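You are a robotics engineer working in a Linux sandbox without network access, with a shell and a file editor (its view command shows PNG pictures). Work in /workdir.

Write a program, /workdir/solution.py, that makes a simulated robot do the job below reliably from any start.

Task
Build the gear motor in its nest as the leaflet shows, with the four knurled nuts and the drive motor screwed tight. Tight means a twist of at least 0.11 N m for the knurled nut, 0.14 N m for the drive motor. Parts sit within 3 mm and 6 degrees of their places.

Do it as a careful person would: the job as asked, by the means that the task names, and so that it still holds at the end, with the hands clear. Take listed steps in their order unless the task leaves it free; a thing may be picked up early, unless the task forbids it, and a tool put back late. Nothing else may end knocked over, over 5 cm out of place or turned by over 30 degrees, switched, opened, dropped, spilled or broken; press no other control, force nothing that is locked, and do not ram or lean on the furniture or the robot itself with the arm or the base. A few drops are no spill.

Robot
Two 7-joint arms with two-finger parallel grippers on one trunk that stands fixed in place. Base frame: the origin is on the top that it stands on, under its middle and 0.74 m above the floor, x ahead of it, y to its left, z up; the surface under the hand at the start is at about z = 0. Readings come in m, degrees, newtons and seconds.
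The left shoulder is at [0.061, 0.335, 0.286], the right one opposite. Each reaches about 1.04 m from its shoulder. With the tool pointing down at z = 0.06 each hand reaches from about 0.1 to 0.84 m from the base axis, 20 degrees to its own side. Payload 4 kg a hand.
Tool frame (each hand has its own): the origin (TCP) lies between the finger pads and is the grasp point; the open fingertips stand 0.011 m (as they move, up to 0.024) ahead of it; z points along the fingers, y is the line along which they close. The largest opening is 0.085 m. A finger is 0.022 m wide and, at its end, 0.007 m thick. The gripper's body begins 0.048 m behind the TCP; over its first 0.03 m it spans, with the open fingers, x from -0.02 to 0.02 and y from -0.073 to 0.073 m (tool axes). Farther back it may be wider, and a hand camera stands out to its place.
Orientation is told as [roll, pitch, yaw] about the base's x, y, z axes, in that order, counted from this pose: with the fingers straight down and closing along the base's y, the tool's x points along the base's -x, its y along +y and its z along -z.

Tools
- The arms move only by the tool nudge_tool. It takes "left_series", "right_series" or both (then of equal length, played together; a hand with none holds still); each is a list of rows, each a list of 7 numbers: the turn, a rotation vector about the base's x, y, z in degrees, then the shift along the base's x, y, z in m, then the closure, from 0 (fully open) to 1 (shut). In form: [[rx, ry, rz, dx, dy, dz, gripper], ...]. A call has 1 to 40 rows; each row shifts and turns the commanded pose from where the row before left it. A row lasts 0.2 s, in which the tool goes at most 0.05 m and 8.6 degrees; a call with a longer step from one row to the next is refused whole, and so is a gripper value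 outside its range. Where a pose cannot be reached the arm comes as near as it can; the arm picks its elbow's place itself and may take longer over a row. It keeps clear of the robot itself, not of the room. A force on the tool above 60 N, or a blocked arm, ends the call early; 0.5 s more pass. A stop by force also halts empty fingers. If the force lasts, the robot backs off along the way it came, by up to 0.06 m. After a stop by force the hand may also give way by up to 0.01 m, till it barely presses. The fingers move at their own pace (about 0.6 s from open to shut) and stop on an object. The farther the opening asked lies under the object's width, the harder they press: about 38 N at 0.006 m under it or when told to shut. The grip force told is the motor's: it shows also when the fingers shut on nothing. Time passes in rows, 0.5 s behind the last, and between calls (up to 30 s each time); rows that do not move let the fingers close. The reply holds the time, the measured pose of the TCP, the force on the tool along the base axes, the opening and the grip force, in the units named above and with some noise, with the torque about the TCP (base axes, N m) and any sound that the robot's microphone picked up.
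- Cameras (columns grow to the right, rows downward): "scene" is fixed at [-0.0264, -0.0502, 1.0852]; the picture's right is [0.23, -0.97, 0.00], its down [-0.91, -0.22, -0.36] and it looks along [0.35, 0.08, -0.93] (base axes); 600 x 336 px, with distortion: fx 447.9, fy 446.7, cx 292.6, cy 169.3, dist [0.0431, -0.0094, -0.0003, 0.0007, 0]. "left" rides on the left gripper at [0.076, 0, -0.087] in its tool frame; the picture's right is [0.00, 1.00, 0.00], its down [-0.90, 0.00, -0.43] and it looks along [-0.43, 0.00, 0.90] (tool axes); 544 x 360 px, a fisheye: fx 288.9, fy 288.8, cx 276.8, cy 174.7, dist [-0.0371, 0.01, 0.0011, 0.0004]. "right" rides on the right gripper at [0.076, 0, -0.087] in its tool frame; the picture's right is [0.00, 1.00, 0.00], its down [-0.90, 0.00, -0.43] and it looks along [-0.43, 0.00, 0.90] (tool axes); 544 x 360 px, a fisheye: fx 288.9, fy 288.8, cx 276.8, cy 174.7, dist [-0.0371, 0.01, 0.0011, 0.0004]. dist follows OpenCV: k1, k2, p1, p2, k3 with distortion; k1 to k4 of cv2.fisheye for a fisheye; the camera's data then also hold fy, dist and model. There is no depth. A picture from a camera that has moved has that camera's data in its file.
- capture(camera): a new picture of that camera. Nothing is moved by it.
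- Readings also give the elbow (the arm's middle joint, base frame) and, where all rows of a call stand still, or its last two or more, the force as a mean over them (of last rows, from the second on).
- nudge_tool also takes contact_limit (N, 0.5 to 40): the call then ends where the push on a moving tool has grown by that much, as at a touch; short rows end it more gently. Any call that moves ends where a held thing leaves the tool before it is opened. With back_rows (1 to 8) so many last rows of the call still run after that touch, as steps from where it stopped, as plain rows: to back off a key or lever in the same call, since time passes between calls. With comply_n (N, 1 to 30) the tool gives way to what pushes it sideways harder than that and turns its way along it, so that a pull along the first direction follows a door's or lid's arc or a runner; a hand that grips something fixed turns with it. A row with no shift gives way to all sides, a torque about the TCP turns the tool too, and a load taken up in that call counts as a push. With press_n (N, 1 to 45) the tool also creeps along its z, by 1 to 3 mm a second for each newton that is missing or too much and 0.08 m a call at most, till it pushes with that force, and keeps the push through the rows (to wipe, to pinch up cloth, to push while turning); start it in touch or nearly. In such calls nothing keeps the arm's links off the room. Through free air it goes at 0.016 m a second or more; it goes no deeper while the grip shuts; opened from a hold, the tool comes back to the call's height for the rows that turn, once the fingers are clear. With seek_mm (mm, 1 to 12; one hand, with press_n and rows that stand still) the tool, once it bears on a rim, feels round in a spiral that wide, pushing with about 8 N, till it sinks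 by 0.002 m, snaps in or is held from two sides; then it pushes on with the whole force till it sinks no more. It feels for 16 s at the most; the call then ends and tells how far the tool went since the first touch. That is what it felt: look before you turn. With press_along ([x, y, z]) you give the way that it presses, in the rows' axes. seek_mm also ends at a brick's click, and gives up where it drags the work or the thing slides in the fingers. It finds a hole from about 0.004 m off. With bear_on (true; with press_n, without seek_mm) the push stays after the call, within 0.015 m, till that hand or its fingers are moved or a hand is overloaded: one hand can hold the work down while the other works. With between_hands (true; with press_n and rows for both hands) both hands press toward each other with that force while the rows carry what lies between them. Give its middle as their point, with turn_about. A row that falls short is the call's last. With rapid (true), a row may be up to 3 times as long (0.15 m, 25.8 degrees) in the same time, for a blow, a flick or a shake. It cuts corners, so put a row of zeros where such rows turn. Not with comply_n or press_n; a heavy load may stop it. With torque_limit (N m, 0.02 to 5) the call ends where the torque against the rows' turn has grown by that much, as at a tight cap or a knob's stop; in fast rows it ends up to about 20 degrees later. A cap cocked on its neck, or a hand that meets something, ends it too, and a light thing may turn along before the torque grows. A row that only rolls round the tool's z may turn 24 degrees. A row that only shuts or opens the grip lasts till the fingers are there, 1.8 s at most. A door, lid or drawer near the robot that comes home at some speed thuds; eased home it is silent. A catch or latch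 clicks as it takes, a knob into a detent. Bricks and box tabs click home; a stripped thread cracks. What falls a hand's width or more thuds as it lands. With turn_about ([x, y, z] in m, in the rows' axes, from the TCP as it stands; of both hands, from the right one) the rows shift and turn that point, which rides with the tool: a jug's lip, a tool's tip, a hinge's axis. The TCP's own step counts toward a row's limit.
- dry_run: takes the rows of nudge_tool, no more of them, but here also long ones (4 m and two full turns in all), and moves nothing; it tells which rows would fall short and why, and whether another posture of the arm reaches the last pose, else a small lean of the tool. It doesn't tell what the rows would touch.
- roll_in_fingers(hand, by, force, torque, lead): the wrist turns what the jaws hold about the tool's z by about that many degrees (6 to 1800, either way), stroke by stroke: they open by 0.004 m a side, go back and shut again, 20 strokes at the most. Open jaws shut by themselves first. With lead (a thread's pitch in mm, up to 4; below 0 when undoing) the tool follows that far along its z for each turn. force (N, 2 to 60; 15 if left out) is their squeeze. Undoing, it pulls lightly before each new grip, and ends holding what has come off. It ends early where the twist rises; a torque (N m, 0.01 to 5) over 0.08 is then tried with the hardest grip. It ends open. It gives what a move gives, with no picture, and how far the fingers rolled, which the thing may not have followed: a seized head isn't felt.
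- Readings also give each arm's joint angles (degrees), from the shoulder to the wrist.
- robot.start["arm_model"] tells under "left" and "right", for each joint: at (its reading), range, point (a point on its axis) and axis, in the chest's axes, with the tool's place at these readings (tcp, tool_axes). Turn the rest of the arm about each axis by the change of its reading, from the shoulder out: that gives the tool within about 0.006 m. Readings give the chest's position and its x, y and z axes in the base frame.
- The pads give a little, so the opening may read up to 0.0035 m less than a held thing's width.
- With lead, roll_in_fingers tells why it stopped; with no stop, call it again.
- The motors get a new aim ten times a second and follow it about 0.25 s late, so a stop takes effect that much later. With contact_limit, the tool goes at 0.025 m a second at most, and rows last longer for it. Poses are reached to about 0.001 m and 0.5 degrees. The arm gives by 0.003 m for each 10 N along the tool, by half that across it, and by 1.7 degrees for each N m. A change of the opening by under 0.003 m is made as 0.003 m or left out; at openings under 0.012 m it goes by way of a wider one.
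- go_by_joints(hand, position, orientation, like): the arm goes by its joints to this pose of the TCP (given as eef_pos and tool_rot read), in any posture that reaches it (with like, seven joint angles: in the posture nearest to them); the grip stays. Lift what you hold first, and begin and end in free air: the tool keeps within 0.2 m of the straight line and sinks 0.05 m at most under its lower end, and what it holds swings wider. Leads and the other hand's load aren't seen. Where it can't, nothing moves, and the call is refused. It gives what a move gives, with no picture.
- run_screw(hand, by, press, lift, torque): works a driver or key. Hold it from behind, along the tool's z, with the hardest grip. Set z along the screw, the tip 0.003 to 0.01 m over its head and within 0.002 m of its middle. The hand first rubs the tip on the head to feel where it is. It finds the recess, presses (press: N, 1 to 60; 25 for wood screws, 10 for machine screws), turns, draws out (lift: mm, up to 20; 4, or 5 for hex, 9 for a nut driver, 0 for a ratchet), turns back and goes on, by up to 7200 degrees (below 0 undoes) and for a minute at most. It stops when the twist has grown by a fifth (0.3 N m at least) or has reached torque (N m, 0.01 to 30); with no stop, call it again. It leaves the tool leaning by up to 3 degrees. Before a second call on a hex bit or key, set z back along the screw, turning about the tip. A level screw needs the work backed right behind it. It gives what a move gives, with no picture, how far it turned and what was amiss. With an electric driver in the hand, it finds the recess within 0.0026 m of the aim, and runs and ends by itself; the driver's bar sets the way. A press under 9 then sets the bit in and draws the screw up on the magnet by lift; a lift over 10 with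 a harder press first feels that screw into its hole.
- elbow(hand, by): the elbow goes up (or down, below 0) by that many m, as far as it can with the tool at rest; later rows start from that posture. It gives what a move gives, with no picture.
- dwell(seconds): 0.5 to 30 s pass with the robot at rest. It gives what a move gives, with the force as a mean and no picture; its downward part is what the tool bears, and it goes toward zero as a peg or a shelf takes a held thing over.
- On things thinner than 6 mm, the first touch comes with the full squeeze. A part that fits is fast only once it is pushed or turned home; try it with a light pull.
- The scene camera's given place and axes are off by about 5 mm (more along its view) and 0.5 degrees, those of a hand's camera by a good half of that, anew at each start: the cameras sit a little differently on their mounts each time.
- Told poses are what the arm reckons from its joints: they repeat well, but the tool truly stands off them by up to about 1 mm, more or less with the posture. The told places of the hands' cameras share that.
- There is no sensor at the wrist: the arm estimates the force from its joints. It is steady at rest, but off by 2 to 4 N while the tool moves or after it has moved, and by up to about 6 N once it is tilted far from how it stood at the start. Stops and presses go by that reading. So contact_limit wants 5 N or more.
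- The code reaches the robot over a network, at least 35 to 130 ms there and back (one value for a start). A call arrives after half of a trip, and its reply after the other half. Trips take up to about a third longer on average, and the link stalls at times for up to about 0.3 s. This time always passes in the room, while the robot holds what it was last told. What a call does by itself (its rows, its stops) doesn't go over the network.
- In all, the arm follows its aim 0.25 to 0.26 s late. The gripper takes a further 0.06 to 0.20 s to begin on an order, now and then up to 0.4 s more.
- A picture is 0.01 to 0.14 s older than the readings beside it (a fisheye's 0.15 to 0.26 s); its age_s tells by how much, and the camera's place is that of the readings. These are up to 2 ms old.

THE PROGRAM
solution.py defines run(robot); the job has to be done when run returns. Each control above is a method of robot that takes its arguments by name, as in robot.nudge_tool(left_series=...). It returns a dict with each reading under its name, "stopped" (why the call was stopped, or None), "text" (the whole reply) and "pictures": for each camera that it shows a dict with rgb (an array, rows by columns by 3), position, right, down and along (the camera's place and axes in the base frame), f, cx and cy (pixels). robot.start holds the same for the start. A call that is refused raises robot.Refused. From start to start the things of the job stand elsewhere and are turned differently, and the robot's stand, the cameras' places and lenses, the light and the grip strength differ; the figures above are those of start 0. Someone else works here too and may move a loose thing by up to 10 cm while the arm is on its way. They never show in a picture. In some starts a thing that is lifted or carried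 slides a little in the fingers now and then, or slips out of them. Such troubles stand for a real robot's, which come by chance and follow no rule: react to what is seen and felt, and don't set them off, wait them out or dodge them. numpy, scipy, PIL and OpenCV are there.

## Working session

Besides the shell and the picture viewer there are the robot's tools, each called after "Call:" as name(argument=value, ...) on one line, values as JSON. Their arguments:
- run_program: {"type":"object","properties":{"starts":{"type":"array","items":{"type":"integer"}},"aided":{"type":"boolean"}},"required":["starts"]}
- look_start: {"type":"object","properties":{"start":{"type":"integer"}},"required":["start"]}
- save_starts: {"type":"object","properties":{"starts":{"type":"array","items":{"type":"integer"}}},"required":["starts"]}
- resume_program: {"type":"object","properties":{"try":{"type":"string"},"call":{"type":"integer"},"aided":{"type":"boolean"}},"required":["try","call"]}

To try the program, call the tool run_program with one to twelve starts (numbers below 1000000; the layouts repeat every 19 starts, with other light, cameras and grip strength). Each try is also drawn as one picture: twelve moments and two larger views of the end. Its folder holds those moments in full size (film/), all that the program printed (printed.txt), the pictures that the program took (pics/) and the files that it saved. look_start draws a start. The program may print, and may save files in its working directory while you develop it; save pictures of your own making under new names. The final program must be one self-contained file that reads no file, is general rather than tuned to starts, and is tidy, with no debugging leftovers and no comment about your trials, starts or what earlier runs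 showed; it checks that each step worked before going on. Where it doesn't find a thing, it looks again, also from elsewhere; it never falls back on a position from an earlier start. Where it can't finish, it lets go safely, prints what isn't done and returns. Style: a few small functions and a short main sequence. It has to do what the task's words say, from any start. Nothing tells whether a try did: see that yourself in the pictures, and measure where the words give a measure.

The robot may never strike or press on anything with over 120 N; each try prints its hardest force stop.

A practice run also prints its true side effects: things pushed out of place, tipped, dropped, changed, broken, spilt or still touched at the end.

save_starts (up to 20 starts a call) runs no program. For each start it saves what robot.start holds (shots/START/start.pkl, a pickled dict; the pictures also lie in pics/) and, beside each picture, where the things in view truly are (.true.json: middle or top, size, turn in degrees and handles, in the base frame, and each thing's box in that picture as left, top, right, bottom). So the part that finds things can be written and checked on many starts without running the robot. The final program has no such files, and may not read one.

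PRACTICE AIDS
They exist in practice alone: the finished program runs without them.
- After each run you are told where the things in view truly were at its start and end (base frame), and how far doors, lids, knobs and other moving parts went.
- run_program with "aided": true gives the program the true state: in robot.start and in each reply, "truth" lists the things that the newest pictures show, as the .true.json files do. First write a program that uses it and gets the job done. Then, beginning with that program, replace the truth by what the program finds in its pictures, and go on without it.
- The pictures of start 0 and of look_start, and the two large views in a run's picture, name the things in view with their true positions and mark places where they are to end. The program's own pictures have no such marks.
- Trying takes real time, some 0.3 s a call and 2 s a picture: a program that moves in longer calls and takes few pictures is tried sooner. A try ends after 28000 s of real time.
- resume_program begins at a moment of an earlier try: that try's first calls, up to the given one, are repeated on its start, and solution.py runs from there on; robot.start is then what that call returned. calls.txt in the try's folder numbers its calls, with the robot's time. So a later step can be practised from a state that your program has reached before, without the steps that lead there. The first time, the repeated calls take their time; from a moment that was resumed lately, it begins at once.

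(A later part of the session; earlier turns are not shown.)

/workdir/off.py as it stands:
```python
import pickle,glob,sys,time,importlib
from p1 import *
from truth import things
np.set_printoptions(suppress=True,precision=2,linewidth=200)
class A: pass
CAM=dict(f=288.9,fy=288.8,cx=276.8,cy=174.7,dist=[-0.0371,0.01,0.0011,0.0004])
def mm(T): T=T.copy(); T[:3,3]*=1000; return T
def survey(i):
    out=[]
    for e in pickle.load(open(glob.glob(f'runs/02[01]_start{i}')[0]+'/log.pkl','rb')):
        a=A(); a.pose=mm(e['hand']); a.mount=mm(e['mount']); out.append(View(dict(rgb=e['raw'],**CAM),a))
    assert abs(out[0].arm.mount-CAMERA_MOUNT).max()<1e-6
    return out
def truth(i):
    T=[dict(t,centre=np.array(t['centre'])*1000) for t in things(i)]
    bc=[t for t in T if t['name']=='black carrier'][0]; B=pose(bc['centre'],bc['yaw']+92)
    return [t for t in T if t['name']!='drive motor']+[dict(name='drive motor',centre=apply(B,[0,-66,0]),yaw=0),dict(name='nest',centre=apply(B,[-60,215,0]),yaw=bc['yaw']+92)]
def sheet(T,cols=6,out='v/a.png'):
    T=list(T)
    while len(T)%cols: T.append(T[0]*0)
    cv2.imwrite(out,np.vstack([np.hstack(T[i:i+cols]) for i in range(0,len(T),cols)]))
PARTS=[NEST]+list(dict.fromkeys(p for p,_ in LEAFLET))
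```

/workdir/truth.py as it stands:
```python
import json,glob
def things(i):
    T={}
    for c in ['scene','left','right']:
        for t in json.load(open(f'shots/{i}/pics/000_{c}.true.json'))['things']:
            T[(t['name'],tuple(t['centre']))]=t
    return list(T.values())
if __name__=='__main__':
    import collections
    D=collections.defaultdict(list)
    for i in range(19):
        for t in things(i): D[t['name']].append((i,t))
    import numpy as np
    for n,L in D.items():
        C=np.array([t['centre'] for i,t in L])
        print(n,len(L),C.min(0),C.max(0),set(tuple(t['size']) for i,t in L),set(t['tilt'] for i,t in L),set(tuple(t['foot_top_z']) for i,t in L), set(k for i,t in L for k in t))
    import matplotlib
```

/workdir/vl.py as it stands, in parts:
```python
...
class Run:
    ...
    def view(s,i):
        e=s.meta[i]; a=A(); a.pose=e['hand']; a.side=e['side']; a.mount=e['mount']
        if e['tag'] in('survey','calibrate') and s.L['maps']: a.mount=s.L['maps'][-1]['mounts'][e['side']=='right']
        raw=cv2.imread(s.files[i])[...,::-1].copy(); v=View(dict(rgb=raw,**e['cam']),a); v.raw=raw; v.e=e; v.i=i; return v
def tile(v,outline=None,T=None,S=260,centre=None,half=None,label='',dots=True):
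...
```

```bash
cd /workdir; cat runs/023_start0/log.txt | cut -c1-200; ls runs/023_start0
```

```text
   99 survey 18
  149    lower touch left 5.16 [-1.   0.3  2. ] [0.7 0.1]
  150    touch 0.15
  150    solve [-0.1   0.93 -1.54 -0.26  0.33  0.34  1.77 -2.21 -6.82] q1.00
  150    solve [-0.17 -0.07  0.24 -0.01  0.01 -0.02 -0.01  0.01  6.96] q0.97
  150 calib right True [339.77  -0.19  32.15] y0.2 [-0.27  0.86 -1.3 ]
  205    lower touch left 5.66 [-1.  -0.6  0.1] [ 0.3 -0.4]
  206    touch 0.66
  206    solve [ 0.75  2.11 -2.84 -0.12 -0.02  0.18  2.45 -1.58  7.38] q1.00
  206    solve [ 0.22 -0.17 -0.02 -0.04  0.06  0.07 -0.01  0.04 -7.28] q0.94
  206 calib left True [340.44   0.46  32.66] y0.2 [ 0.97  1.94 -2.86]
  206 == output flange real 209
  214   plan [240. 224.  16.] y-83.1 right tw-65 t-0 direct room 10.0 m90
  223    fit sight v34 q0.99 d [0.33 0.3  0.  ] y-0.4 z16.0
  226    fit sight v35 q0.94 d [-0.01  0.08  0.87] y-0.2 z16.9
  234    lower pick left 0.15 [-0.3  0.9  0.5] [0.1 0. ]
  235   picked w56.0 f 36.7 [ -0.14   0.   -10.65] y90.0
  241    held v36 q0.62 [ 0.64 -0.23 -0.  ] lean [-0. -0.]
  241    held v36 q0.70 [-0.21 -0.14  0.83] lean [-0.05  0.09]
  241    TRUE held [ 0.08  0.08 19.65] top 0.7 tilt 0
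  247    lower insert left 1.00 [-0.8 -0.2  3.6] [0.  0.4]
  268    fit inspect v40 q0.82 d [-0.12  0.04  0.09] y-0.2 z48.2
in place: output flange
  268 == bronze bush real 267
  268   plan [384. 192.  18.] y-0.0 right tw2 t-0 direct room 10.0 m108
  275    fit sight v41 q0.98 d [-0.12 -0.57  0.  ] y-0.0 z18.0
  278    fit sight v42 q0.98 d [-0.07  0.01 -0.32] y-0.0 z17.7
  278    fit sight v42 q0.98 d [-0.55 -0.7  -7.63] y-0.0 z18.4
  282    lower pick left -0.10 [-0.9  0.7  0. ] [ 0.  -0.1]
  284   picked w21.6 f 36.6 [ -0.33   0.   -18.65] y-0.0
  287    held v43 q0.89 [-0.38 -0.1  -0.  ] lean [0. 0.]
  287    held v43 q0.89 [-0.83 -0.1   0.63] lean [ 0.96 -0.12]
  287    TRUE held [ 0.63  0.75 -9.55] top -0.5 tilt 1
  303    lower insert left 4.10 [-1.7 -0.7  2. ] [0.4 0.3]
  320    press 14 1.5 [-0.37 -0.11 43.55] y-87.1 [-1.3 -0.3  9.1] ['the right tool went since the first touch: [-0.0005, -0.0003, -0.0065]']
  331    lower press_home left 2.94 [-1.1  0.5  1.8] [0.2 0.1]
  334    press 20 None [ 0.63  0.59 45.35] y-90.0 [-2.5 -3.2 18.8] []
  339    fit inspect v44 q0.85 d [0.26 0.22 0.  ] y0.0 z54.1
in place: bronze bush
  339 == output carrier real 387
  339   plan [250.   66.   43.5] y-0.0 right tw26 t-0 direct room 10.0 m122
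  343    fit sight v45 q0.62 d [ 0.27 -0.8   0.  ] y-0.0 z43.5
  346    fit sight v46 q0.57 d [-1.09 -1.3  -2.43] y-0.0 z41.1
  346    fit sight v46 q0.72 d [-0.51 -0.57 -6.7 ] y-0.0 z44.8
  346    pins 106.25 [110.5, 106.0]
  346   plan [248.83  65.86  43.65] y-13.7 right tw42 t-0 direct room 10.0 m121
  349    fit sight v47 q0.62 d [-0.36 -0.95  0.  ] y0.0 z43.5
  352    fit sight v48 q0.73 d [0.79 0.11 0.35] y0.0 z43.9
  352    fit sight v48 q0.74 d [ 1.19 -0.69 -6.85] y0.0 z44.7
  352    pins 108.25 [102.75, 108.25]
  356    lower pick left -0.29 [ 0.7 -0.8  1.3] [0.1 0.7]
  360   picked w38.0 f 36.9 [ -0.12   0.   -16.75] y60.0
  365    held v49 q0.90 [ 0.33  0.12 -0.  ] lean [-0. -0.]
  365    held v49 q0.87 [ 0.87  0.03 -0.81] lean [-0.57  0.54]
  365    TRUE held [  1.26   0.3  -17.74] top -0.2 tilt 0
  381    lower insert left 1.70 [-1.6 -0.8  5.5] [ 0.1 -0.1]
  400    fit inspect v53 q0.71 d [-0.72  0.08 -0.14] y0.0 z59.0
  400    pins 60.25 [60.75, 57.0, 60.25, 56.5]
in place: output carrier
  400 == brass planet gear real 451
  400   plan [378. 246.  10.] y-0.0 right tw-1 t-0 direct room 10.0 m65
  407    fit sight v54 q1.00 d [ 0.1  -0.03  0.  ] y-0.0 z10.0
  410    fit sight v55 q1.00 d [ 0.04 -0.06  0.19] y-0.0 z10.2
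  410    fit sight v55 q1.00 d [-0.39 -0.8  -6.97] y-0.0 z11.0
  415    lower pick left -0.00 [1.1 1.3 1.6] [0.1 0. ]
  416   picked w15.6 f 37.7 [  0.22   0.   -19.45] y-0.0
  420    held v56 q0.76 [-0.22 -0.05 -0.  ] lean [0. 0.]
  420    held v56 q0.91 [-1.6   0.01  1.88] lean [0.44 0.03]
  420    TRUE held [-0.46 -0.04 -4.95] top 0.1 tilt 1
  429    lower insert left -0.10 [-0.9  0.6  1. ] [ 0.2 -0.1]
  435    fit inspect v57 q0.73 d [-0.02 -0.32  0.  ] y0.0 z69.4
in place: brass planet gear
  435 == brass planet gear real 485
  435   plan [250. 136.  10.] y-0.0 right tw7 t-0 direct room 10.0 m106
  439    fit sight v58 q1.00 d [-0.55  0.03  0.  ] y-0.0 z10.0
  441    fit sight v59 q0.97 d [0.15 0.08 1.43] y-0.0 z11.4
  441    fit sight v59 q0.97 d [-0.09 -0.72 -5.74] y-0.0 z12.3
  447    lower pick left 0.30 [0.9 1.5 0.7] [0.2 0. ]
  452   picked w15.6 f 38.2 [  0.31   0.   -19.65] y0.0
  456    held v60 q0.76 [ 0.73 -0.04 -0.  ] lean [0. 0.]
  456    held v60 q0.74 [ 3.81 -0.09 -4.31] lean [-6.94 -0.07]
  456    TRUE held [-11.99  21.29 -57.07] top -52.1 tilt 0
  456    TRUE held [ 0.79 -0.02 -5.15] top -0.1 tilt 0
  461    lower insert left -0.10 [-1.2  1.3  1.8] [ 0.4 -0.4]
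  467    fit inspect v61 q0.92 d [-0.66 -0.43  0.  ] y0.0 z69.4
in place: brass planet gear
  467 == brass planet gear real 519
  467   plan [ 320. -142.   10.] y-0.0 right tw-6 t-0 direct room 10.0 m85
  472    fit sight v62 q1.00 d [-0.34 -0.25  0.  ] y-0.0 z10.0
  475    fit sight v63 q0.95 d [ 0.07 -0.21  0.19] y-0.0 z10.2
  475    fit sight v63 q0.88 d [-0.66 -0.55 -6.83] y-0.0 z11.2
  481    lower pick left 0.50 [0.  1.8 1. ] [0.1 0.1]
  482   picked w15.2 f 28.6 [ -0.2    0.   -19.95] y0.0
  487    held v64 q0.97 [-0.09  0.03 -0.  ] lean [ 0. -0.]
  487    held v64 q0.97 [-1.13  0.03  1.44] lean [ 0.93 -0.03]
  487    TRUE held [ 13.72 -18.95 -56.62] top -51.6 tilt 0
  487    TRUE held [-0.38 -0.68 -5.65] top -0.6 tilt 0
  487    TRUE held [ 22.41   1.78 -56.61] top -51.6 tilt 0
  492    lower insert left 0.50 [-0.4  0.6  1.8] [0.2 0.4]
  499    fit inspect v65 q0.90 d [0.55 0.26 0.  ] y0.0 z69.4
in place: brass planet gear
  499 == grey ring gear real 552
  505   plan [304. 426.  23.] y-25.9 left tw-47 t-0 direct room 10.0 m27
  510    fit sight v66 q0.97 d [-0.  0.  0.] y1.0 z23.0
  513    fit sight v67 q0.96 d [ 0.08 -0.02  1.04] y0.1 z24.0
  520    lower pick left 0.14 [-0.4 -0.5  1.4] [0.  0.1]
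  522   picked w56.0 f 37.0 [ 0.32  0.   -3.64] y-180.0
  529    held v68 q0.79 [0.13 0.14 0.  ] lean [ 0. -0.]
  529    held v68 q0.82 [0.09 0.12 0.01] lean [-0.25 -0.41]
  529    TRUE held [ -0.59   0.67 -11.66] top -0.7 tilt 0
  536    lower insert left 1.50 [-1.3  0.1  0.4] [ 0.1 -0.1]
  542    fit inspect v69 q0.79 d [0.17 0.04 0.  ] y-0.3 z71.7
in place: grey ring gear
  542 == black carrier real 594
  542   plan [ 400.  -216.    50.6] y-0.0 left tw-32 t-0 direct room 2.0 m75
  546    fit sight v70 q0.94 d [-0.15  0.48  0.  ] y-0.0 z50.6
  549    fit sight v71 q0.71 d [-0.22  0.06  0.25] y-0.0 z50.9
  549    pins 58.25 [58.5, 58.0]
  549   plan [ 400.63 -214.47   51.26] y58.2 left tw-34 t-0 direct room 4.0 m76
  552    fit sight v72 q0.90 d [-0.16  0.26  0.  ] y0.0 z50.6
  555    fit sight v73 q0.71 d [-0.22  0.11  0.88] y0.0 z51.5
  555    pins 56.25 [47.0, 57.25]
  562    lower pick left 1.10 [ 1.  -0.4 -0.7] [-0.2  0.2]
  571   picked w38.0 f 36.9 [  0.06   0.   -19.24] y-30.0
  574    held v74 q0.60 [ 0.6   0.04 -0.  ] lean [-0.  0.]
  574    held v74 q0.87 [-1.38  0.35  1.29] lean [-2.99  0.39]
  574    TRUE held [-0.46  0.41 -1.86] top 0.6 tilt 1
  581    lower insert left 0.20 [-1.  -0.1  1.1] [-0.1 -0.3]
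  602    fit inspect v78 q0.49 d [ 0.01 -0.46 -0.25] y0.0 z75.6
  602    pins 62.75 [63.75, 62.0, 62.25, 62.5]
in place: black carrier
  602 == white planet gear real 651
  602   plan [ 352. -274.   10.] y-0.0 left tw55 t15 RESTAGE room 10.0 m103
  609    fit sight v79 q1.00 d [0.27 0.11 0.  ] y-0.0 z10.0
  612    fit sight v80 q0.95 d [ 0.   -0.04  1.54] y-0.0 z11.5
  612    fit sight v80 q0.85 d [ 1.09 -0.24 -5.33] y-0.0 z12.7
  619    lower pick left 0.40 [0.2 0.3 0.6] [-0.5  0.4]
  622   picked w15.2 f 37.5 [  2.41   0.   -18.75] y0.0 t-15.0
  630    lower set_down left 3.26 [0.7 0.5 1.4] [ 0.3 -0.6]
  632   set down [200. -40.  10.] y105.0
  639   plan [200. -40.  10.] y105.0 right tw-4 t0 direct room 10.0 m86
  647    fit sight v81 q0.98 d [ 0.   -0.72  0.  ] y-0.0 z10.0
  650    fit sight v82 q0.98 d [ 0.21 -0.09  1.4 ] y-0.0 z11.4
  650    fit sight v82 q0.98 d [-0.31  0.54 -5.81] y-0.0 z12.2
  656    lower pick left -0.20 [-0.8 -0.1  1. ] [ 0.4 -0.2]
  658   picked w14.9 f 28.0 [  0.18   0.   -19.65] y-0.0
  662    held v83 q0.76 [ 0.46  0.   -0.  ] lean [0. 0.]
  662    held v83 q0.85 [-1.26  0.02  2.55] lean [ 3.19 -0.2 ]
  662    TRUE held [ 0.    0.06 -4.75] top 0.3 tilt 0
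  666    lower insert left 0.30 [0.  0.1 0.4] [0.1 0.1]
  672    fit inspect v84 q0.94 d [-0.51  0.3   0.  ] y-0.0 z85.5
in place: white planet gear
  672 == white planet gear real 719
  672   plan [380.  78.  10.] y-0.0 right tw38 t-0 direct room 6.0 m190
  676    fit sight v85 q0.94 d [0.04 0.46 0.  ] y-0.0 z10.0
  679    fit sight v86 q0.92 d [0.08 0.23 1.56] y-0.0 z11.6
  679    fit sight v86 q0.91 d [ 0.05 -0.45 -5.34] y-0.0 z12.7
  684    lower pick left 0.30 [-0.2 -0.2  1.2] [0.3 0.3]
  687   picked w15.2 f 28.1 [  0.11   0.   -19.35] y-0.0
  690    held v87 q0.76 [ 0.52 -0.22 -0.  ] lean [-0. -0.]
  690    held v87 q0.85 [ 6.22 -0.35 -7.74] lean [-7.73 -0.33]
  690    TRUE held [ 0.1   0.17 -5.15] top -0.1 tilt 0
  690    TRUE held [-13.69  18.64 -41.13] top -36.1 tilt 0
  694    lower insert left 0.30 [0.  1.6 0.7] [0.  0.1]
  700    fit inspect v88 q0.96 d [-0.27 -0.36  0.  ] y-0.0 z85.5
in place: white planet gear
  700 == white planet gear real 753
  705   plan [ 190. -282.   10.] y-0.0 left tw-27 t-0 direct room 10.0 m29
  715    fit sight v89 q0.98 d [0.04 0.55 0.  ] y-0.0 z10.0
  718    fit sight v90 q0.90 d [-0.33 -0.17  1.48] y-0.0 z11.5
  718    fit sight v90 q0.82 d [-0.16  0.45 -5.43] y-0.0 z12.6
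  722    lower pick left 0.29 [ 0.2  0.2 -0.3] [0.  0.2]
  724   picked w15.2 f 37.7 [  0.27   0.   -19.74] y0.0
  728    held v91 q0.76 [0.53 0.14 0.  ] lean [0. 0.]
  728    held v91 q0.76 [-1.01  0.14  1.94] lean [-3.53  0.05]
  728    TRUE held [ 22.19   4.45 -41.36] top -36.4 tilt 0
  728    TRUE held [ 14.27 -16.58 -41.36] top -36.4 tilt 0
  728    TRUE held [ 0.2   0.36 -5.36] top -0.4 tilt 0
  731    lower insert left 0.00 [-0.8  1.5  1.1] [ 0.4 -0.1]
  737    fit inspect v92 q0.81 d [-0.21  0.88  0.  ] y0.0 z86.1
in place: white planet gear
  737 == black ring gear real 793
  737   plan [ 248. -348.   16.] y-36.7 left tw38 t-0 direct room 10.0 m20
  742    fit sight v93 q0.82 d [0.15 0.08 0.  ] y1.7 z16.0
  745    fit sight v94 q0.82 d [ 0.1  -0.19  0.81] y-0.2 z16.8
  752    lower pick left 0.34 [-0.7 -1.3 -0.2] [0.4 0.1]
  754   picked w56.0 f 37.1 [-0.05  0.   -7.84] y-180.0
  759    held v95 q0.68 [ 0.32  0.23 -0.  ] lean [ 0. -0.]
  759    held v95 q0.70 [0.01 0.23 0.38] lean [ 0.15 -0.05]
  759    TRUE held [-0.7   0.4  -8.36] top -0.4 tilt 0
  764    lower insert left 1.20 [-1.  -1.8 -1.6] [-0.4  0.5]
  770    fit inspect v96 q0.53 d [-0.43  0.24  0.  ] y-0.2 z87.7
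in place: black ring gear
  770 == motor plate real 831
  776   plan [ 504. -270.    9.] y-43.3 right tw39 t-0 direct room 10.0 m194
  780    fit sight v97 q1.00 d [-0.05 -0.71  0.  ] y-0.1 z9.0
  783    fit sight v98 q0.96 d [-0.11  0.04  0.42] y0.1 z9.4
  788    lower pick left 0.05 [ 0.8 -0.4  0.1] [ 0.  -0.2]
  790   picked w56.0 f 37.1 [ -0.17   0.   -12.55] y90.0
  795    held v99 q0.80 [ 0.63 -0.11 -0.  ] lean [ 0. -0.]
  795    held v99 q0.82 [ 0.49 -0.09  0.17] lean [-0.18  0.04]
  795    TRUE held [ 0.73  0.53 -3.75] top 2.3 tilt 1
  800    lower insert left 1.10 [0.3 0.2 4.2] [-0.2  0.1]
  821    fit inspect v103 q0.55 d [-0.07 -0.27 -0.3 ] y-0.3 z95.8
in place: motor plate
  821 == knurled nut real 891
  821   plan [ 360. -456.   14.] y-0.0 right tw-7 t-0 direct room 10.0 m90
  828    fit sight v104 q1.00 d [0.34 0.46 0.  ] y-0.0 z14.0
  831    fit sight v105 q1.00 d [ 0.08 -0.09  0.73] y-0.0 z14.7
  831    fit sight v105 q1.00 d [-0.69  0.38 -6.71] y-0.0 z15.3
  837    lower pick left 0.28 [0.4 3.2 1.5] [-0.4  0.2]
  839   picked w15.2 f 26.2 [ -0.02   0.   -14.65] y0.0
  846    held v106 q0.97 [ 0.73 -0.02  0.  ] lean [-0.  0.]
  846    held v106 q0.97 [ 0.47 -0.04  0.33] lean [-2.75 -0.11]
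  846    TRUE held [ 0.29 -0.11 -6.45] top 0.6 tilt 1
  853    lower insert left 0.60 [1.3 0.5 3.4] [0.7 0.2]
  900    roll 720.0 None [22.41 22.01 94.85] y89.0 real 1313
  958    roll 720.0 None [22.51 22.31 93.95] y88.8 real 1733
 1023    roll 686.0 the twist at the wrist rose to the torque asked for [22.01 22.21 92.45] y114.5 t1.5 real 2236
 1047    lower touch left 4.74 [-0.2  0.6  1.4] [0.  0.3]
 1048    touch -0.26
in place: knurled nut
 1048 == knurled nut real 2277
 1053   plan [ 184. -158.   14.] y-0.0 left tw-59 t-0 direct room 8.0 m58
 1061    fit sight v107 q1.00 d [-0.06  0.16  0.  ] y-0.0 z14.0
 1064    fit sight v108 q0.98 d [-0.03  0.08  0.21] y-0.0 z14.2
 1064    fit sight v108 q0.98 d [ 0.6   0.66 -6.99] y-0.0 z15.0
 1070    lower pick left 0.27 [-0.1 -0.6 -0.3] [ 0.4 -0.5]
 1074   picked w15.2 f 26.6 [ -0.04   0.   -14.84] y0.0
 1078    held v109 q0.91 [ 0.    0.17 -0.  ] lean [0. 0.]
 1078    held v109 q0.91 [ 3.92  0.12 -5.3 ] lean [-7.46  0.44]
 1078    TRUE held [-0.26  0.16 -7.66] top -0.7 tilt 0
 1083    lower insert left 1.20 [-0.6  2.2  1.1] [ 0.1 -0.2]
 1131    roll 720.0 None [-22.7  -22.29  96.04] y-90.6 real 2593
 1187    roll 720.0 None [-22.5  -21.6   94.34] y-90.7 t-1.0 real 2929
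 1252    roll 687.0 the twist at the wrist rose to the torque asked for [-22.3  -21.9   92.64] y-66.4 real 3317
 1281    lower touch left 4.72 [-0.6 -0.9  2.1] [-0.3  0.1]
 1282    touch -0.28
in place: knurled nut
 1282 == knurled nut real 3371
 1282   plan [416. -90.  14.] y-0.0 left tw-40 t-0 direct room 10.0 m172
 1287    fit sight v110 q1.00 d [0.29 0.27 0.  ] y-0.0 z14.0
 1290    fit sight v111 q0.96 d [ 0.01 -0.24  1.88] y-0.0 z15.9
 1290    fit sight v111 q0.96 d [ 0.08  0.6  -5.34] y-0.0 z16.7
 1296    lower pick left 0.17 [0.2 0.5 0.4] [-0.3  0.1]
 1300   picked w15.2 f 26.1 [ -0.05   0.   -14.24] y-0.0
 1303    held v112 q1.00 [0.57 0.12 0.  ] lean [-0. -0.]
 1303    held v112 q0.97 [ 2.33  0.09 -2.34] lean [-3.63 -0.09]
 1303    TRUE held [-0.27  0.66 -7.66] top -0.7 tilt 0
 1307    lower insert left 0.80 [-2.4  0.5  2.6] [ 0.1 -0.1]
 1364    roll 720.0 None [ 21.59 -22.93  94.64] y89.2 real 3791
 1422    roll 720.0 None [ 21.79 -22.63  92.74] y89.1 real 4163
 1479    roll 720.0 None [ 21.99 -22.93  92.04] y89.4 real 4523
 1491    roll 2.0 the twist at the wrist rose to the torque asked for [ 22.09 -22.73  91.84] y66.7 real 4613
 1512    lower touch left 4.62 [-1.2 -1.5 -0.4] [ 0.3 -0.5]
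 1513    touch -0.38
in place: knurled nut
 1513 == knurled nut real 4653
 1518   plan [ 454. -348.   14.] y-0.0 right tw3 t-0 direct room 10.0 m158
 1524    fit sight v113 q1.00 d [-0.15  0.45  0.  ] y-0.0 z14.0
 1526    fit sight v114 q1.00 d [ 0.04 -0.25  0.19] y-0.0 z14.2
 1526    fit sight v114 q0.55 d [-0.26  0.06 -2.1 ] y-0.0 z19.9
 1534    lower pick left -0.22 [0.2 1.2 0.4] [-0.4 -0.1]
 1536   picked w15.2 f 37.3 [  0.31   0.   -14.75] y-0.0
 1542    held v115 q1.00 [0.35 0.03 0.  ] lean [0. 0.]
 1542    held v115 q1.00 [ 1.27  0.02 -1.24] lean [-3.4   0.12]
 1547    lower insert left 0.50 [-2.5  0.5  4.9] [0.  0.3]
 1596    roll 720.0 None [-22.19  21.27  95.85] y88.8 real 5019
 1654    roll 720.0 None [-22.39  21.37  94.35] y88.6 real 5377
 1712    roll 720.0 None [-21.79  21.27  93.45] y89.1 real 5734
 1724    roll 8.0 the twist at the wrist rose to the torque asked for [-21.79  21.37  93.25] y66.6 real 5814
 1751    lower touch left 4.74 [-0.2 -1.2  0.6] [-0.3  0.3]
 1752    touch -0.26
in place: knurled nut
 1752 == drive motor real 5857
 1752   plan [ 400. -282.   83.] y-0.0 right tw82 t-0 direct room 10.0 m121
 1759    fit sight v116 q0.98 d [-0.43 -0.29  0.  ] y-0.0 z83.0
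 1762    fit sight v117 q0.81 d [0.02 0.02 1.72] y-0.0 z84.7
 1771    lower pick left -1.14 [-0.9 -0.1  1.2] [-0.3  0.3]
 1783   picked w28.1 f 36.7 [-0.34  0.   -2.85] y-0.0
 1788    held v118 q0.53 [ 2.18 -0.15 -0.  ] lean [0. 0.]
 1788    held v118 q0.90 [ 4.99  0.03 -2.49] lean [-0.34  0.38]
 1794    lower insert left -0.50 [-1.6 -0.3 -1. ] [-0.1 -0.2]
 1845    roll 720.0 None [ -0.27  -0.41 106.95] y89.7 real 6223
 1885    roll 350.0 the twist at the wrist rose to the torque asked for [ -0.07  -0.01 106.45] y145.4 t-0.7 real 6466
 1910    lower touch left 7.04 [-0.3  0.8  1.6] [0.1 0.9]
 1911    touch 2.04
in place: drive motor
 1916 end real 6514
calls.txt
film
film.png
log.pkl
log.txt
pics
printed.txt
solution.py
```

```bash
cd /workdir; for s in 2 8 10; do echo "#### $s"; grep -v -E "solve|TRUE held \[ *-?[0-9]{2}|fit sight" runs/023_start$s/log.txt | cut -c1-220 | tail -n +6 | head -70; done
```

```text
#### 2
  213    touch 0.25
  213 calib left True [340.15 100.1   32.25] y-0.1 [0.91 1.16 0.18]
  213 == output flange real 214
  213   plan [444. 362.  16.] y-71.4 left tw14 t-0 direct room 10.0 m149
  232    lower pick left 0.25 [-1.8  0.5  3. ] [-0.4 -0.1]
  234   picked w56.0 f 41.8 [ -0.27   0.   -10.75] y90.0
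  239    held v36 q0.65 [ 0.14  0.13 -0.  ] lean [-0. -0.]
  239    held v36 q0.65 [ 0.5  -0.   -0.62] lean [ 0.35 -0.19]
  239    TRUE held [ 0.65  0.13 18.95] top -0.0 tilt 1
  252    lower insert left 1.30 [-1.   0.4  4. ] [0.1 0.2]
  274    fit inspect v40 q0.72 d [-0.04  0.42  0.22] y-0.2 z48.5
in place: output flange
  274 == bronze bush real 275
  284   plan [232. 402.  18.] y-0.0 right tw15 t15 RESTAGE room 10.0 m51
bronze bush: what lies there does not look like it; looking again
  299    SHORT ['add', 'call'] ['right hand out of reach, approached as far as the arm can: row 9 (row 9: joint 4 at its end (1 is at the shoulder); short by 0.027 m and 0.0 degrees)']
Stopped: it found no way there; nothing moved. Not done: bronze bush, output carrier, brass planet gear, brass planet gear, brass planet gear, grey ring gear, black carrier, white planet gear, white planet gear, white pl
  300    SHORT ['call'] ['right hand out of reach, approached as far as the arm can: row 3 (row 3: joint 4 at its end (1 is at the shoulder); short by 0.007 m and 0.0 degrees)']
  305 end real 300
#### 8
  196    touch 0.55
  196 calib left True [449.89 -10.03  32.55] y89.9 [-1.9  -1.37  4.04]
  196 == output flange real 202
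  196    dry run short [ 184.  -248.    26.5] y-164.2
  196   plan [ 184. -248.   16.] y-74.2 left tw133 t-15 RESTAGE room 10.0 m77
  216    lower pick left -0.58 [-1.5 -1.4  0.2] [ 0.  -0.3]
  217   picked w65.9 f 25.8 [-14.23   0.   -55.14] y44.0 t10.7
  227    lower set_down left 4.75 [-0.4  0.3  0.5] [ 0.6 -0.3]
  230   set down [280. 100.  16.] y180.0
  234   plan [280. 100.  16.] y180.0 left tw-44 t0 direct room 10.0 m82
  249    lower pick left 0.05 [-2.5 -1.9  1.3] [0.  0.1]
  250   picked w56.0 f 34.0 [ -0.29   0.   -10.55] y90.0
  255    held v38 q0.62 [ 0.08 -0.13 -0.  ] lean [-0. -0.]
  255    held v38 q0.65 [ 0.15 -0.16 -0.11] lean [-0.08 -0.34]
  255    TRUE held [-0.15  0.02 18.84] top -0.2 tilt 0
  270    lower insert left 1.10 [-1.7 -0.4  1.8] [-0.1  0.1]
  290    fit inspect v42 q0.82 d [-0.15 -0.11  0.22] y-0.0 z48.8
in place: output flange
  290 == bronze bush real 296
  299   plan [ 410. -252.   18.] y-0.0 right tw2 t-0 direct room 10.0 m87
  312    lower pick left 0.40 [ 1.9 -0.3  0.3] [-0.2 -1.1]
  316   picked w22.1 f 25.4 [ -0.19   0.   -18.86] y-0.0
  320    held v45 q0.79 [ 0.02 -0.1  -0.  ] lean [0. 0.]
  320    held v45 q0.87 [ 0.44 -0.18 -0.59] lean [ 0.98 -0.24]
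  320    TRUE held [-0.36  0.3  -9.14] top -0.1 tilt 0
  326    lower insert left 5.20 [ 1.5 -0.6  0.6] [0.2 0.5]
  332    STOP ['add', 'insert', 'call'] stopped in row 3 (right hand): it sank and bears again, or is held from two sides; the commanded pose is now the measured one
  346    lower press_home left 5.54 [ 0.4 -1.4 -2.1] [0.5 0.1]
  348    press 20 None [ 0.06 -0.95 49.26] y90.0 [-4.  -6.3 19.4] []
  350    press 32 None [ 0.16 -1.15 45.46] y90.0 [-7.2 -7.9 33. ] []
  355    fit inspect v46 q0.79 d [ 0.78 -0.69  0.  ] y-0.0 z53.9
in place: bronze bush
  355 == output carrier real 378
  355   plan [768.  -18.   43.5] y-0.0 right tw43 t25 RESTAGE room 10.0 m54
  364    pins 92.75 [92.75, 93.0]
  364   plan [766.51 -17.76  43.44] y-27.2 right tw46 t25 RESTAGE room 10.0 m51
  370    pins 95.75 [98.75, 90.5]
  375    lower pick left -0.58 [-0.4 -2.2 -0.4] [ 0.2 -0.1]
  376   picked w38.1 f 25.2 [  0.86   0.   -14.8 ] y90.0
  378    SHORT ['add', 'set_down', 'call'] ['right hand out of reach, approached as far as the arm can: row 7 (row 7: joint 4 at its end (1 is at the shoulder); short by 0.03 m and 0.0 degrees)']
output carrier: the right hand did not get where it was sent; looking again
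  379    SHORT ['add', 'set_down', 'call'] ['right hand out of reach, approached as far as the arm can: row 1 (row 1: joint 4 at its end (1 is at the shoulder); short by 0.021 m and 0.0 degrees)']
Stopped: the right hand did not get where it was sent. Not done: output carrier, brass planet gear, brass planet gear, brass planet gear, grey ring gear, black carrier, white planet gear, white planet gear, white planet 
  380    SHORT ['set_down', 'call'] ['right hand out of reach, approached as far as the arm can: row 1 (row 1: joint 4 at its end (1 is at the shoulder); short by 0.012 m and 1.0 degrees)']
  380 end real 402
#### 10
  219    touch 0.38
  219 calib left True [340.06   0.    32.38] y0.0 [ 0.78  2.78 -2.27]
  219 == output flange real 213
  219   plan [352. 262.  16.] y-75.6 left tw28 t-0 direct room 10.0 m64
  237    lower pick left -0.18 [1.7 1.  0.4] [-0.2  0.1]
  238   picked w56.0 f 32.0 [ -0.04   0.   -10.32] y90.0
  245    held v37 q0.65 [-0.12  0.2  -0.  ] lean [0. 0.]
  245    held v37 q0.65 [ 0.18  0.28 -0.5 ] lean [-0.14  0.07]
  245    TRUE held [-0.66  0.1  19.02] top 0.0 tilt 0
  257    lower insert left 1.00 [ 1.1 -1.1  0.1] [-0.3  0.3]
  278    fit inspect v41 q0.84 d [-0.33 -0.14 -0.06] y0.4 z48.3
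in place: output flange
  278 == bronze bush real 272
  278   plan [160.  74.  18.] y-0.0 left tw39 t-0 direct room 10.0 m41
  296    lower pick left -0.14 [-0.2  0.4 -0.7] [0.1 0. ]
  298   picked w21.5 f 31.9 [  0.05   0.   -18.62] y0.0
  303    held v44 q0.63 [-0.04  0.03 -0.  ] lean [0. 0.]
  303    held v44 q0.74 [-0.97  0.1   1.28] lean [ 3.72 -0.27]
  303    TRUE held [-0.65  0.3  -9.38] top -0.4 tilt 1
  314    lower insert left 4.50 [ 1.4 -0.9 -0.3] [0.4 0.2]
  331    press 14 1.5 [-0.36  3.4  46.52] y91.3 [-0.6  2.1  5.1] ['the left tool went since the first touch: [0.0, 0.0034, -0.0044]']
  356    lower press_home left 6.80 [ 0.8 -0.3 -0.8] [ 0.2 -0.2]
  358    press 20 None [ 0.44 -0.8  46.72] y90.5 [-1.6  2.3 17.9] []
  360    press 32 None [ 0.64 -0.8  45.42] y90.5 [-4.1  5.6 31.1] []
  365    fit inspect v45 q0.81 d [ 1.18 -0.64  0.  ] y-0.0 z54.4
in place: bronze bush
  365 == output carrier real 400
  365   plan [382.  -48.   43.5] y-0.0 left tw-10 t-0 RESTAGE room 8.0 m194
  372    pins 71.5 [68.5, 71.75]
  372   plan [379.77 -43.44  43.88] y-48.5 left tw1 t-0 RESTAGE room 6.0 m195
  378    pins 70.75 [70.75, 75.0]
  383    lower pick left -0.32 [ 1.5 -0.3 -1.1] [0.  0.2]
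  384   picked w37.5 f 31.7 [  4.7   0.  -16.1] y-180.0
  391    lower set_down left 0.70 [ 0.7  1.6 -1.6] [-0.2 -0.8]
  393   set down [460.  120.   43.5] y-30.0
  393   plan [460.  120.   43.5] y-30.0 left tw-2 t-0 direct room 10.0 m210
  400    pins 92.0 [92.0, 85.0]
  406    lower pick left -0.52 [ 0.8  0.3 -0.9] [-0.3  0.2]
output carrier: it is not in the fingers; looking again
  506 survey 19
  506   plan [ 402.  -142.    43.5] y-0.0 right tw61 t-0 direct room 8.0 m159
output carrier: what lies there does not look like it; looking again
  614 survey 19
  614   plan [  20.  -540.    43.5] y-0.0 right tw55 t-35 RESTAGE room 10.0 m17
output carrier: it is not where it was seen; looking again
  719 survey 19
  728   plan [ 12.  554.   43.5] y-0.0 left tw-58 t-35 RESTAGE room 10.0 m17
output carrier: it is not where it was seen; looking again
  826 survey 19
  826   plan [ 402.  -182.    43.5] y-0.0 right tw67 t-0 direct room 4.0 m142
output carrier: what lies there does not look like it; looking again
  930 survey 19
Stopped: the output carrier could not be put in. Not done: output carrier, brass planet gear, brass planet gear, brass planet gear, grey ring gear, black carrier, white planet gear, white planet gear, white planet gear, 
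  939 end real 940
```

```bash
cd /workdir; for s in 3 5; do echo "#### $s"; grep -v -E "solve|TRUE held \[ *-?[0-9]{2}|lower pick|held v|calib|touch|in place" runs/023_start$s/log.txt | cut -c1-170 | awk '/== brass/{n++} n>=2' | head -48; done; grep -E "fit sight|plan|bush" runs/023_start2/log.txt | tail -7 | cut -c1-150
```

```text
#### 3
  529 == brass planet gear real 562
  529   plan [282. 250.  10.] y-0.0 right tw-84 t-0 direct room -1.8399691866216685 m102
  533    fit sight v59 q1.00 d [0.26 0.2  0.  ] y-0.0 z10.0
  536    fit sight v60 q1.00 d [-0.01  0.01 -0.4 ] y-0.0 z9.6
  536    fit sight v60 q0.99 d [-0.88  0.25 -7.7 ] y-0.0 z10.3
brass planet gear: something is in the way of the fingers; looking again
  614 survey 15
  614   plan [282. 250.  10.] y-0.0 right tw-84 t-0 direct room -1.8399691866216685 m102
  624    fit sight v76 q1.00 d [0.18 0.22 0.  ] y-0.0 z10.0
  626    fit sight v77 q0.99 d [ 0.04  0.04 -0.19] y-0.0 z9.8
  626    fit sight v77 q0.97 d [-0.75  0.32 -7.29] y-0.0 z10.7
brass planet gear: something is in the way of the fingers; looking again
  702 survey 15
  712   plan [204. 442.  10.] y-0.0 left tw-30 t-25 RESTAGE room 10.0 m48
  715    fit sight v93 q1.00 d [ 0.42 -0.13  0.  ] y-0.0 z10.0
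  718    fit sight v94 q0.99 d [0.17 0.13 0.21] y-0.0 z10.2
  718    fit sight v94 q0.58 d [-0.53  0.17 -0.86] y-0.0 z17.1
  726   picked w15.7 f 25.8 [ -1.69   0.   -18.91] y-0.0 t25.0
  734    lower set_down left 3.65 [1.  1.9 3.1] [ 0.2 -0.1]
  736   set down [360. 400.  10.] y-165.0
  743   plan [360. 400.  10.] y-165.0 left tw2 t0 direct room 10.0 m73
  748    fit sight v95 q1.00 d [-0.47 -0.16  0.  ] y-0.0 z10.0
  751    fit sight v96 q0.98 d [-0.06  0.04  0.32] y-0.0 z10.3
  751    fit sight v96 q0.98 d [ 0.69  0.11 -6.95] y-0.0 z11.1
  758   picked w15.7 f 26.1 [ -0.18   0.   -19.45] y-0.0
  763    TRUE held [  9.96 -19.32 -57.57] top -52.4 tilt 0
  763    TRUE held [-0.36  0.33 -5.45] top -0.4 tilt 1
  767    lower insert left 0.60 [-2.1  1.6  0. ] [0.3 0. ]
  773    fit inspect v98 q0.85 d [ 0.46 -0.42  0.  ] y0.0 z69.7
  773 == brass planet gear real 795
  777   plan [284. 250.  10.] y-0.0 right tw-84 t-0 direct room -1.8399691866216685 m101
  783    fit sight v99 q1.00 d [0.39 0.26 0.  ] y-0.0 z10.0
  786    fit sight v100 q1.00 d [ 0.06 -0.    0.07] y-0.0 z10.1
  786    fit sight v100 q1.00 d [-0.83  0.24 -7.1 ] y-0.0 z10.9
brass planet gear: something is in the way of the fingers; looking again
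  864 survey 15
  864   plan [282. 250.  10.] y-0.0 right tw-84 t-0 direct room -1.7984752283571028 m102
  873    fit sight v116 q1.00 d [0.32 0.15 0.  ] y-0.0 z10.0
  876    fit sight v117 q1.00 d [ 0.06  0.1  -0.04] y-0.0 z10.0
  876    fit sight v117 q1.00 d [-0.74  0.32 -7.19] y-0.0 z10.8
brass planet gear: something is in the way of the fingers; looking again
  954 survey 15
  954   plan [282. 250.  10.] y-0.0 right tw-84 t-0 direct room -1.8399691866216685 m102
  963    fit sight v133 q1.00 d [0.42 0.09 0.  ] y-0.0 z10.0
  966    fit sight v134 q0.98 d [0.14 0.32 0.02] y-0.0 z10.0
  966    fit sight v134 q0.93 d [-0.5   0.55 -6.94] y-0.0 z11.1
brass planet gear: something is in the way of the fingers; looking again
 1042 survey 15
#### 5
  492 == brass planet gear real 542
  492   plan [434. 136.  10.] y-0.0 left tw-18 t-0 direct room 10.0 m185
  497    fit sight v61 q1.00 d [0.36 0.19 0.  ] y-0.0 z10.0
  500    fit sight v62 q1.00 d [-0.12 -0.19  0.27] y-0.0 z10.3
  500    fit sight v62 q1.00 d [-0.7   0.29 -7.04] y-0.0 z11.0
  508   picked w15.1 f 24.8 [  0.15   0.   -19.84] y0.0
  512    TRUE held [ 0.32  0.55 -5.17] top -0.2 tilt 0
  518    lower insert left -0.10 [-0.4  1.6  0.9] [0. 0.]
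  524    fit inspect v64 q0.81 d [0.32 0.84 0.  ] y0.0 z69.5
  524 == brass planet gear real 571
  529   plan [344.  74.  10.] y-0.0 right tw35 t-0 direct room -0.2399691866216685 m172
  537    fit sight v65 q1.00 d [-0.01  0.33  0.  ] y-0.0 z10.0
  540    fit sight v66 q1.00 d [0.21 0.24 1.04] y-0.0 z11.0
  540    fit sight v66 q0.99 d [ 0.18 -0.61 -6.12] y-0.0 z11.9
brass planet gear: something is in the way of the fingers; looking again
  639 survey 19
  639   plan [346.  74.  10.] y-0.0 right tw35 t-0 direct room -0.2399691866216685 m173
  648    fit sight v86 q1.00 d [-0.08  0.57  0.  ] y-0.0 z10.0
  651    fit sight v87 q0.98 d [0.29 0.21 1.4 ] y-0.0 z11.4
  651    fit sight v87 q0.97 d [ 0.17 -0.57 -5.68] y-0.0 z12.3
brass planet gear: something is in the way of the fingers; looking again
  751 survey 19
  751   plan [344.  74.  10.] y-0.0 right tw35 t-0 direct room -0.2399691866216685 m172
  760    fit sight v107 q1.00 d [0.92 0.52 0.  ] y-0.0 z10.0
  763    fit sight v108 q0.98 d [0.35 0.17 1.37] y-0.0 z11.4
  763    fit sight v108 q0.93 d [ 0.37 -0.62 -5.76] y-0.0 z12.2
brass planet gear: something is in the way of the fingers; looking again
  862 survey 19
  862   plan [ 618. -520.   10.] y-0.0 right tw133 t-15 RESTAGE room -41.289303368756634 m61
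  872    fit sight v128 q0.44 d [ 0.69 -0.19  0.  ] y-0.0 z10.0
  876    fit sight v129 q0.35 d [-0.    0.29  0.3 ] y-0.0 z10.3
  876    fit sight v129 q0.35 d [-0.09  0.21 -0.02] y-0.0 z18.0
  876   plan [ 618.69 -513.9    10.48] y-0.0 right tw132 t-15 RESTAGE room -43.45244179942722 m63
  879    fit sight v130 q0.40 d [0.49 0.36 0.  ] y-0.0 z10.0
  882    fit sight v131 q0.34 d [ 0.24 -0.01  0.3 ] y-0.0 z10.3
  882    fit sight v131 q0.35 d [ 0.1   0.17 -0.11] y-0.0 z17.9
brass planet gear: it is not in the fingers; looking again
  992 survey 19
  992   plan [346.  74.  10.] y-0.0 right tw35 t-0 direct room -0.2399691866216685 m173
 1001    fit sight v151 q1.00 d [ 0.7  -0.25  0.  ] y-0.0 z10.0
 1004    fit sight v152 q0.94 d [0.55 0.23 1.97] y-0.0 z12.0
 1004    fit sight v152 q0.94 d [ 0.47 -0.48 -4.97] y-0.0 z13.0
brass planet gear: something is in the way of the fingers; looking again
 1101 survey 19
 1101   plan [ 722. -256.   10.] y-0.0 right tw-136 t-15 RESTAGE room -19.034834356902934 m17
brass planet gear: it is not where it was seen; looking again
 1216 survey 19
Stopped: the brass planet gear could not be put in. Not done: brass planet gear, grey ring gear, black carrier, white planet gear, white planet gear, white planet gear, b
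  274 == bronze bush real 275
  284   plan [232. 402.  18.] y-0.0 right tw15 t15 RESTAGE room 10.0 m51
  293    fit sight v41 q0.96 d [-0.58  0.35  0.  ] y-0.0 z18.0
  296    fit sight v42 q0.83 d [-0.28  0.19 -3.05] y-0.0 z14.9
  296    fit sight v42 q0.35 d [-0.05  0.25 -2.07] y-0.0 z23.9
bronze bush: what lies there does not look like it; looking again
Stopped: it found no way there; nothing moved. Not done: bronze bush, output carrier, brass planet gear, brass planet gear, brass planet gear, grey ri
```

```bash
cd /workdir; grep -v -E "solve|TRUE held \[ *-?[0-9]{2}|lower pick|calib|touch|in place|fit sight" runs/023_start7/log.txt | cut -c1-150 | head -64; cat vl.py
```

```text
  101 survey 18
  203 == output flange real 203
  203   plan [302. 428.  16.] y-60.6 left tw-83 t-0 direct room 10.0 m26
  227   picked w56.0 f 26.4 [ -0.03   0.   -10.13] y-180.0
  233    held v36 q0.70 [ 0.35  0.07 -0.  ] lean [-0.  0.]
  233    held v36 q0.65 [ 0.77 -0.2  -0.58] lean [-0.17 -0.62]
  233    TRUE held [ 0.45 -0.55 19.73] top -0.3 tilt 1
  244    lower insert left 1.20 [-0.7 -1.5  1.9] [0.1 0. ]
  264    fit inspect v40 q0.75 d [-0.27  0.1  -0.08] y-0.7 z48.1
  264 == bronze bush real 266
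  274   plan [254. 240.  18.] y-0.0 right tw4 t-0 direct room 10.0 m92
  291   picked w21.6 f 22.5 [  0.11   0.   -18.86] y0.0
  294    held v43 q0.74 [-0.2  -0.11 -0.  ] lean [-0. -0.]
  294    held v43 q0.74 [-1.38 -0.06  1.66] lean [ 0.86 -0.33]
  294    TRUE held [ 0.24  0.6  -9.14] top -0.1 tilt 0
  304    lower insert left 3.90 [-0.7 -0.8  1. ] [0.  1.1]
  315    STOP ['add', 'insert', 'call'] stopped in row 3 (right hand): it sank and bears again, or is held from two sides; the commanded pose is now t
  325    lower press_home left 4.94 [-0.5  0.2  0.6] [0.6 0.5]
  328    press 20 None [ 0.6   0.44 48.36] y-90.7 [-3.  -4.4 20.8] []
  330    press 32 None [ 0.7   0.84 45.36] y-90.8 [-5.3 -7.6 31.9] []
  335    fit inspect v44 q0.79 d [0.55 1.24 0.  ] y-0.0 z54.3
  335 == output carrier real 370
  335   plan [230.   78.   43.5] y-0.0 right tw-7 t-0 direct room 10.0 m107
  342    pins 17.25 [17.75, 17.0]
  342   plan [228.88  77.57  43.84] y17.2 right tw-20 t-0 direct room 10.0 m107
  348    pins 17.5 [20.0, 15.25]
  357   picked w38.1 f 22.7 [  0.01   0.   -16.06] y150.0
  361    held v49 q0.77 [-1.5  0.5 -0. ] lean [-0. -0.]
  361    held v49 q0.77 [-0.18 -0.3  -2.52] lean [-0.79  0.82]
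  361    TRUE held [ -0.65   0.59 -18.34] top -0.8 tilt 1
  370    lower insert left 2.60 [-2.2 -1.   4.5] [0.4 0.4]
  377    lower insert left 2.80 [-2.3 -1.7  3.6] [0.  0.1]
  384    lower insert left 2.60 [ 1.1 -1.5  3.7] [-0.1  0.5]
  394    lower insert left 0.20 [-5.7 -1.   2.1] [ 0.4 -0.1]
  414    fit inspect v53 q0.46 d [-1.06  0.7   1.77] y-0.0 z61.1
  414    pins 52.25 [55.75, 53.5, 50.25, 52.25]
  414 == brass planet gear real 479
  414   plan [204. 232.  10.] y-0.0 right tw-1 t-0 direct room 10.0 m55
  438   picked w15.7 f 20.5 [  0.1    0.   -19.46] y0.0
  442    held v56 q1.00 [ 0.09  0.12 -0.  ] lean [ 0. -0.]
  442    held v56 q0.76 [ 0.05  0.09 -0.03] lean [-6.47  0.04]
  442    TRUE held [-0.65  0.9  -5.65] top -0.6 tilt 0
  450    lower insert left -0.30 [-0.5 -1.   0.8] [ 0.3 -0.3]
  456    fit inspect v57 q0.65 d [-1.77  0.2   0.  ] y-0.0 z69.6
  456 == brass planet gear real 518
  456   plan [398. 194.  10.] y-0.0 right tw3 t-0 direct room 10.0 m99
  470   picked w15.7 f 23.7 [  0.19   0.   -19.46] y-0.0
  474    held v60 q0.85 [0.07 0.02 0.  ] lean [0. 0.]
  474    held v60 q0.91 [ 2.61  0.15 -3.53] lean [-0.63  0.05]
  474    TRUE held [ -6.6   22.08 -53.53] top -47.5 tilt 5
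  474    TRUE held [ 0.6   0.77 -5.54] top -0.5 tilt 0
  478    lower insert left 7.10 [-0.9  2.6  1.7] [-0.3  0. ]
  484    lower insert left 6.90 [-0.4  0.6  3. ] [-0.6  0.9]
  488    lower insert left 6.70 [0.  0.2 2.6] [0.1 0.6]
  502    lower insert left 4.20 [-0.4 -0.3  2.6] [-0.2  0. ]
  511    lower insert left 3.70 [-1.9 -2.3  7.8] [0.1 1. ]
  518    lower insert left 3.50 [-0.3 -0.4  5.7] [0.  0.5]
  525    lower insert left 3.90 [-0.8  1.1  5.3] [-0.2  0.8]
  538    lower insert left 4.20 [-0.2  0.1  0.4] [-0.1  0.4]
  546    lower insert left 3.50 [-1.3 -0.5  5.2] [0.3 0.8]
  551    lower insert left 1.40 [-2.4  2.4  5.4] [-0.7  0.5]
  558    lower insert left 3.20 [-1.6  0.6  5.4] [0.4 0.6]
  566    lower insert left 1.40 [-2.3  1.   3.5] [0.  0.1]
  571    lower insert left 3.70 [-0.2  1.1  4.5] [0.  0.6]
from off import *
class Run:
    def __init__(s,name):
        s.dir=glob.glob(f'runs/{name}')[0]; s.L=pickle.load(open(s.dir+'/log.pkl','rb'))
        s.files=[f for f in sorted(glob.glob(s.dir+'/pics/*.png'),key=lambda f:int(f.split('/')[-1].split('_')[0])) if not f.split('/')[-1].startswith('000_')]
        s.fits=s.L['fits']; s.meta=s.L['views']
        if len(s.files)!=len(s.meta): print('count mismatch',len(s.files),len(s.meta))
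    def view(s,i):
        e=s.meta[i]; a=A(); a.pose=e['hand']; a.side=e['side']; a.mount=e['mount']
        if e['tag'] in('survey','calibrate') and s.L['maps']: a.mount=s.L['maps'][-1]['mounts'][e['side']=='right']
        raw=cv2.imread(s.files[i])[...,::-1].copy(); v=View(dict(rgb=raw,**e['cam']),a); v.raw=raw; v.e=e; v.i=i; return v
def tile(v,outline=None,T=None,S=260,centre=None,half=None,label='',dots=True):
    uv=[]; m=np.array([274,185]); s=100
    if outline is not None:
        uv=v.project(moved(outline,T)[:,:3]); m=uv.mean(0); s=max(np.ptp(uv,axis=0))*0.5+16
    if centre is not None: m=v.project(np.array(centre))
    if half: s=half
    k=S/2/s; M=np.array([[k,0,S/2-k*m[0]],[0,k,S/2-k*m[1]]])
    im=cv2.warpAffine(v.raw[:,:,::-1],M,(S,S),flags=cv2.INTER_CUBIC); im=(255*(im/255.)**0.75).astype(np.uint8)
    if dots:
        for u in uv: cv2.circle(im,tuple(int(round(c*8)) for c in M@[*u,1]),6,(255,0,255),-1,cv2.LINE_AA,3)
    cv2.putText(im,label,(2,12),0,0.42,(0,255,255),1)
    return im
def fit_tiles(r,f,S=260,last=False): return [tile(r.view(i),f['outline'],f['T'],S,label=f"{r.dir[10:]} v{i} {f['tag']} q{f['q']:.2f}") for i in (f['views'][-1:] if last else f['views'])]
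```

```bash
cd /workdir; cat off.py; cat > t_a.py <<'E'
from vl import *
r=Run('023_start3'); r5=Run('023_start5'); r7=Run('023_start7'); r10=Run('023_start10')
ims=[tile(r.view(59),centre=(282,250,10),half=110,S=380,label='3 v59'),tile(r5.view(65),centre=(345,74,10),half=110,S=380,label='5 v65'),
 tile(r7.view(50),centre=(340,100,50),half=90,S=380,label='7 v50'),tile(r7.view(52),centre=(340,100,50),half=90,S=380,label='7 v52')]
ims+=[tile(r10.view(i),centre=c,half=110,S=380,label=f'10 v{i}') for i,c in ((48,(380,-45,45)),(49,(380,-45,45)),(50,(460,120,40)),(51,(460,120,40)))]
cv2.imwrite('v/a.png',np.vstack([np.hstack(ims[:4]),np.hstack(ims[4:])]))
E
python t_a.py; grep -E "fit sight" runs/023_start10/log.txt | sed -n 6,16p
```

```text
import pickle,glob,sys,time,importlib
from p1 import *
from truth import things
np.set_printoptions(suppress=True,precision=2,linewidth=200)
class A: pass
CAM=dict(f=288.9,fy=288.8,cx=276.8,cy=174.7,dist=[-0.0371,0.01,0.0011,0.0004])
def mm(T): T=T.copy(); T[:3,3]*=1000; return T
def survey(i):
    out=[]
    for e in pickle.load(open(glob.glob(f'runs/02[01]_start{i}')[0]+'/log.pkl','rb')):
        a=A(); a.pose=mm(e['hand']); a.mount=mm(e['mount']); out.append(View(dict(rgb=e['raw'],**CAM),a))
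    assert abs(out[0].arm.mount-CAMERA_MOUNT).max()<1e-6
    return out
def truth(i):
    T=[dict(t,centre=np.array(t['centre'])*1000) for t in things(i)]
    bc=[t for t in T if t['name']=='black carrier'][0]; B=pose(bc['centre'],bc['yaw']+92)
    return [t for t in T if t['name']!='drive motor']+[dict(name='drive motor',centre=apply(B,[0,-66,0]),yaw=0),dict(name='nest',centre=apply(B,[-60,215,0]),yaw=bc['yaw']+92)]
def sheet(T,cols=6,out='v/a.png'):
    T=list(T)
    while len(T)%cols: T.append(T[0]*0)
    cv2.imwrite(out,np.vstack([np.hstack(T[i:i+cols]) for i in range(0,len(T),cols)]))
PARTS=[NEST]+list(dict.fromkeys(p for p,_ in LEAFLET))
  369    fit sight v46 q0.94 d [-0.1   0.42  0.  ] y-0.0 z43.5
  372    fit sight v47 q0.58 d [-0.13  0.13 -0.91] y-0.0 z42.6
  372    fit sight v47 q0.48 d [-0.33  0.76 -1.1 ] y-0.0 z50.4
  375    fit sight v48 q0.98 d [-0.45  0.14  0.  ] y0.0 z43.5
  378    fit sight v49 q0.60 d [0.05 0.01 0.48] y0.0 z44.0
  378    fit sight v49 q0.49 d [-0.48 -0.22 -0.92] y0.0 z50.6
  398    fit sight v50 q0.67 d [-0.57  1.21  0.  ] y-0.0 z43.5
  400    fit sight v51 q0.41 d [-0.15 -0.39 -2.36] y-0.0 z41.1
  400    fit sight v51 q0.23 d [-0.62  0.58 -1.35] y-0.0 z50.2
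  515    fit sight v71 q0.23 d [ 0.91 -0.37  0.  ] y-0.0 z43.5
  518    fit sight v72 q0.15 d [ 0.9  -0.11 -0.07] y-0.0 z43.4
```

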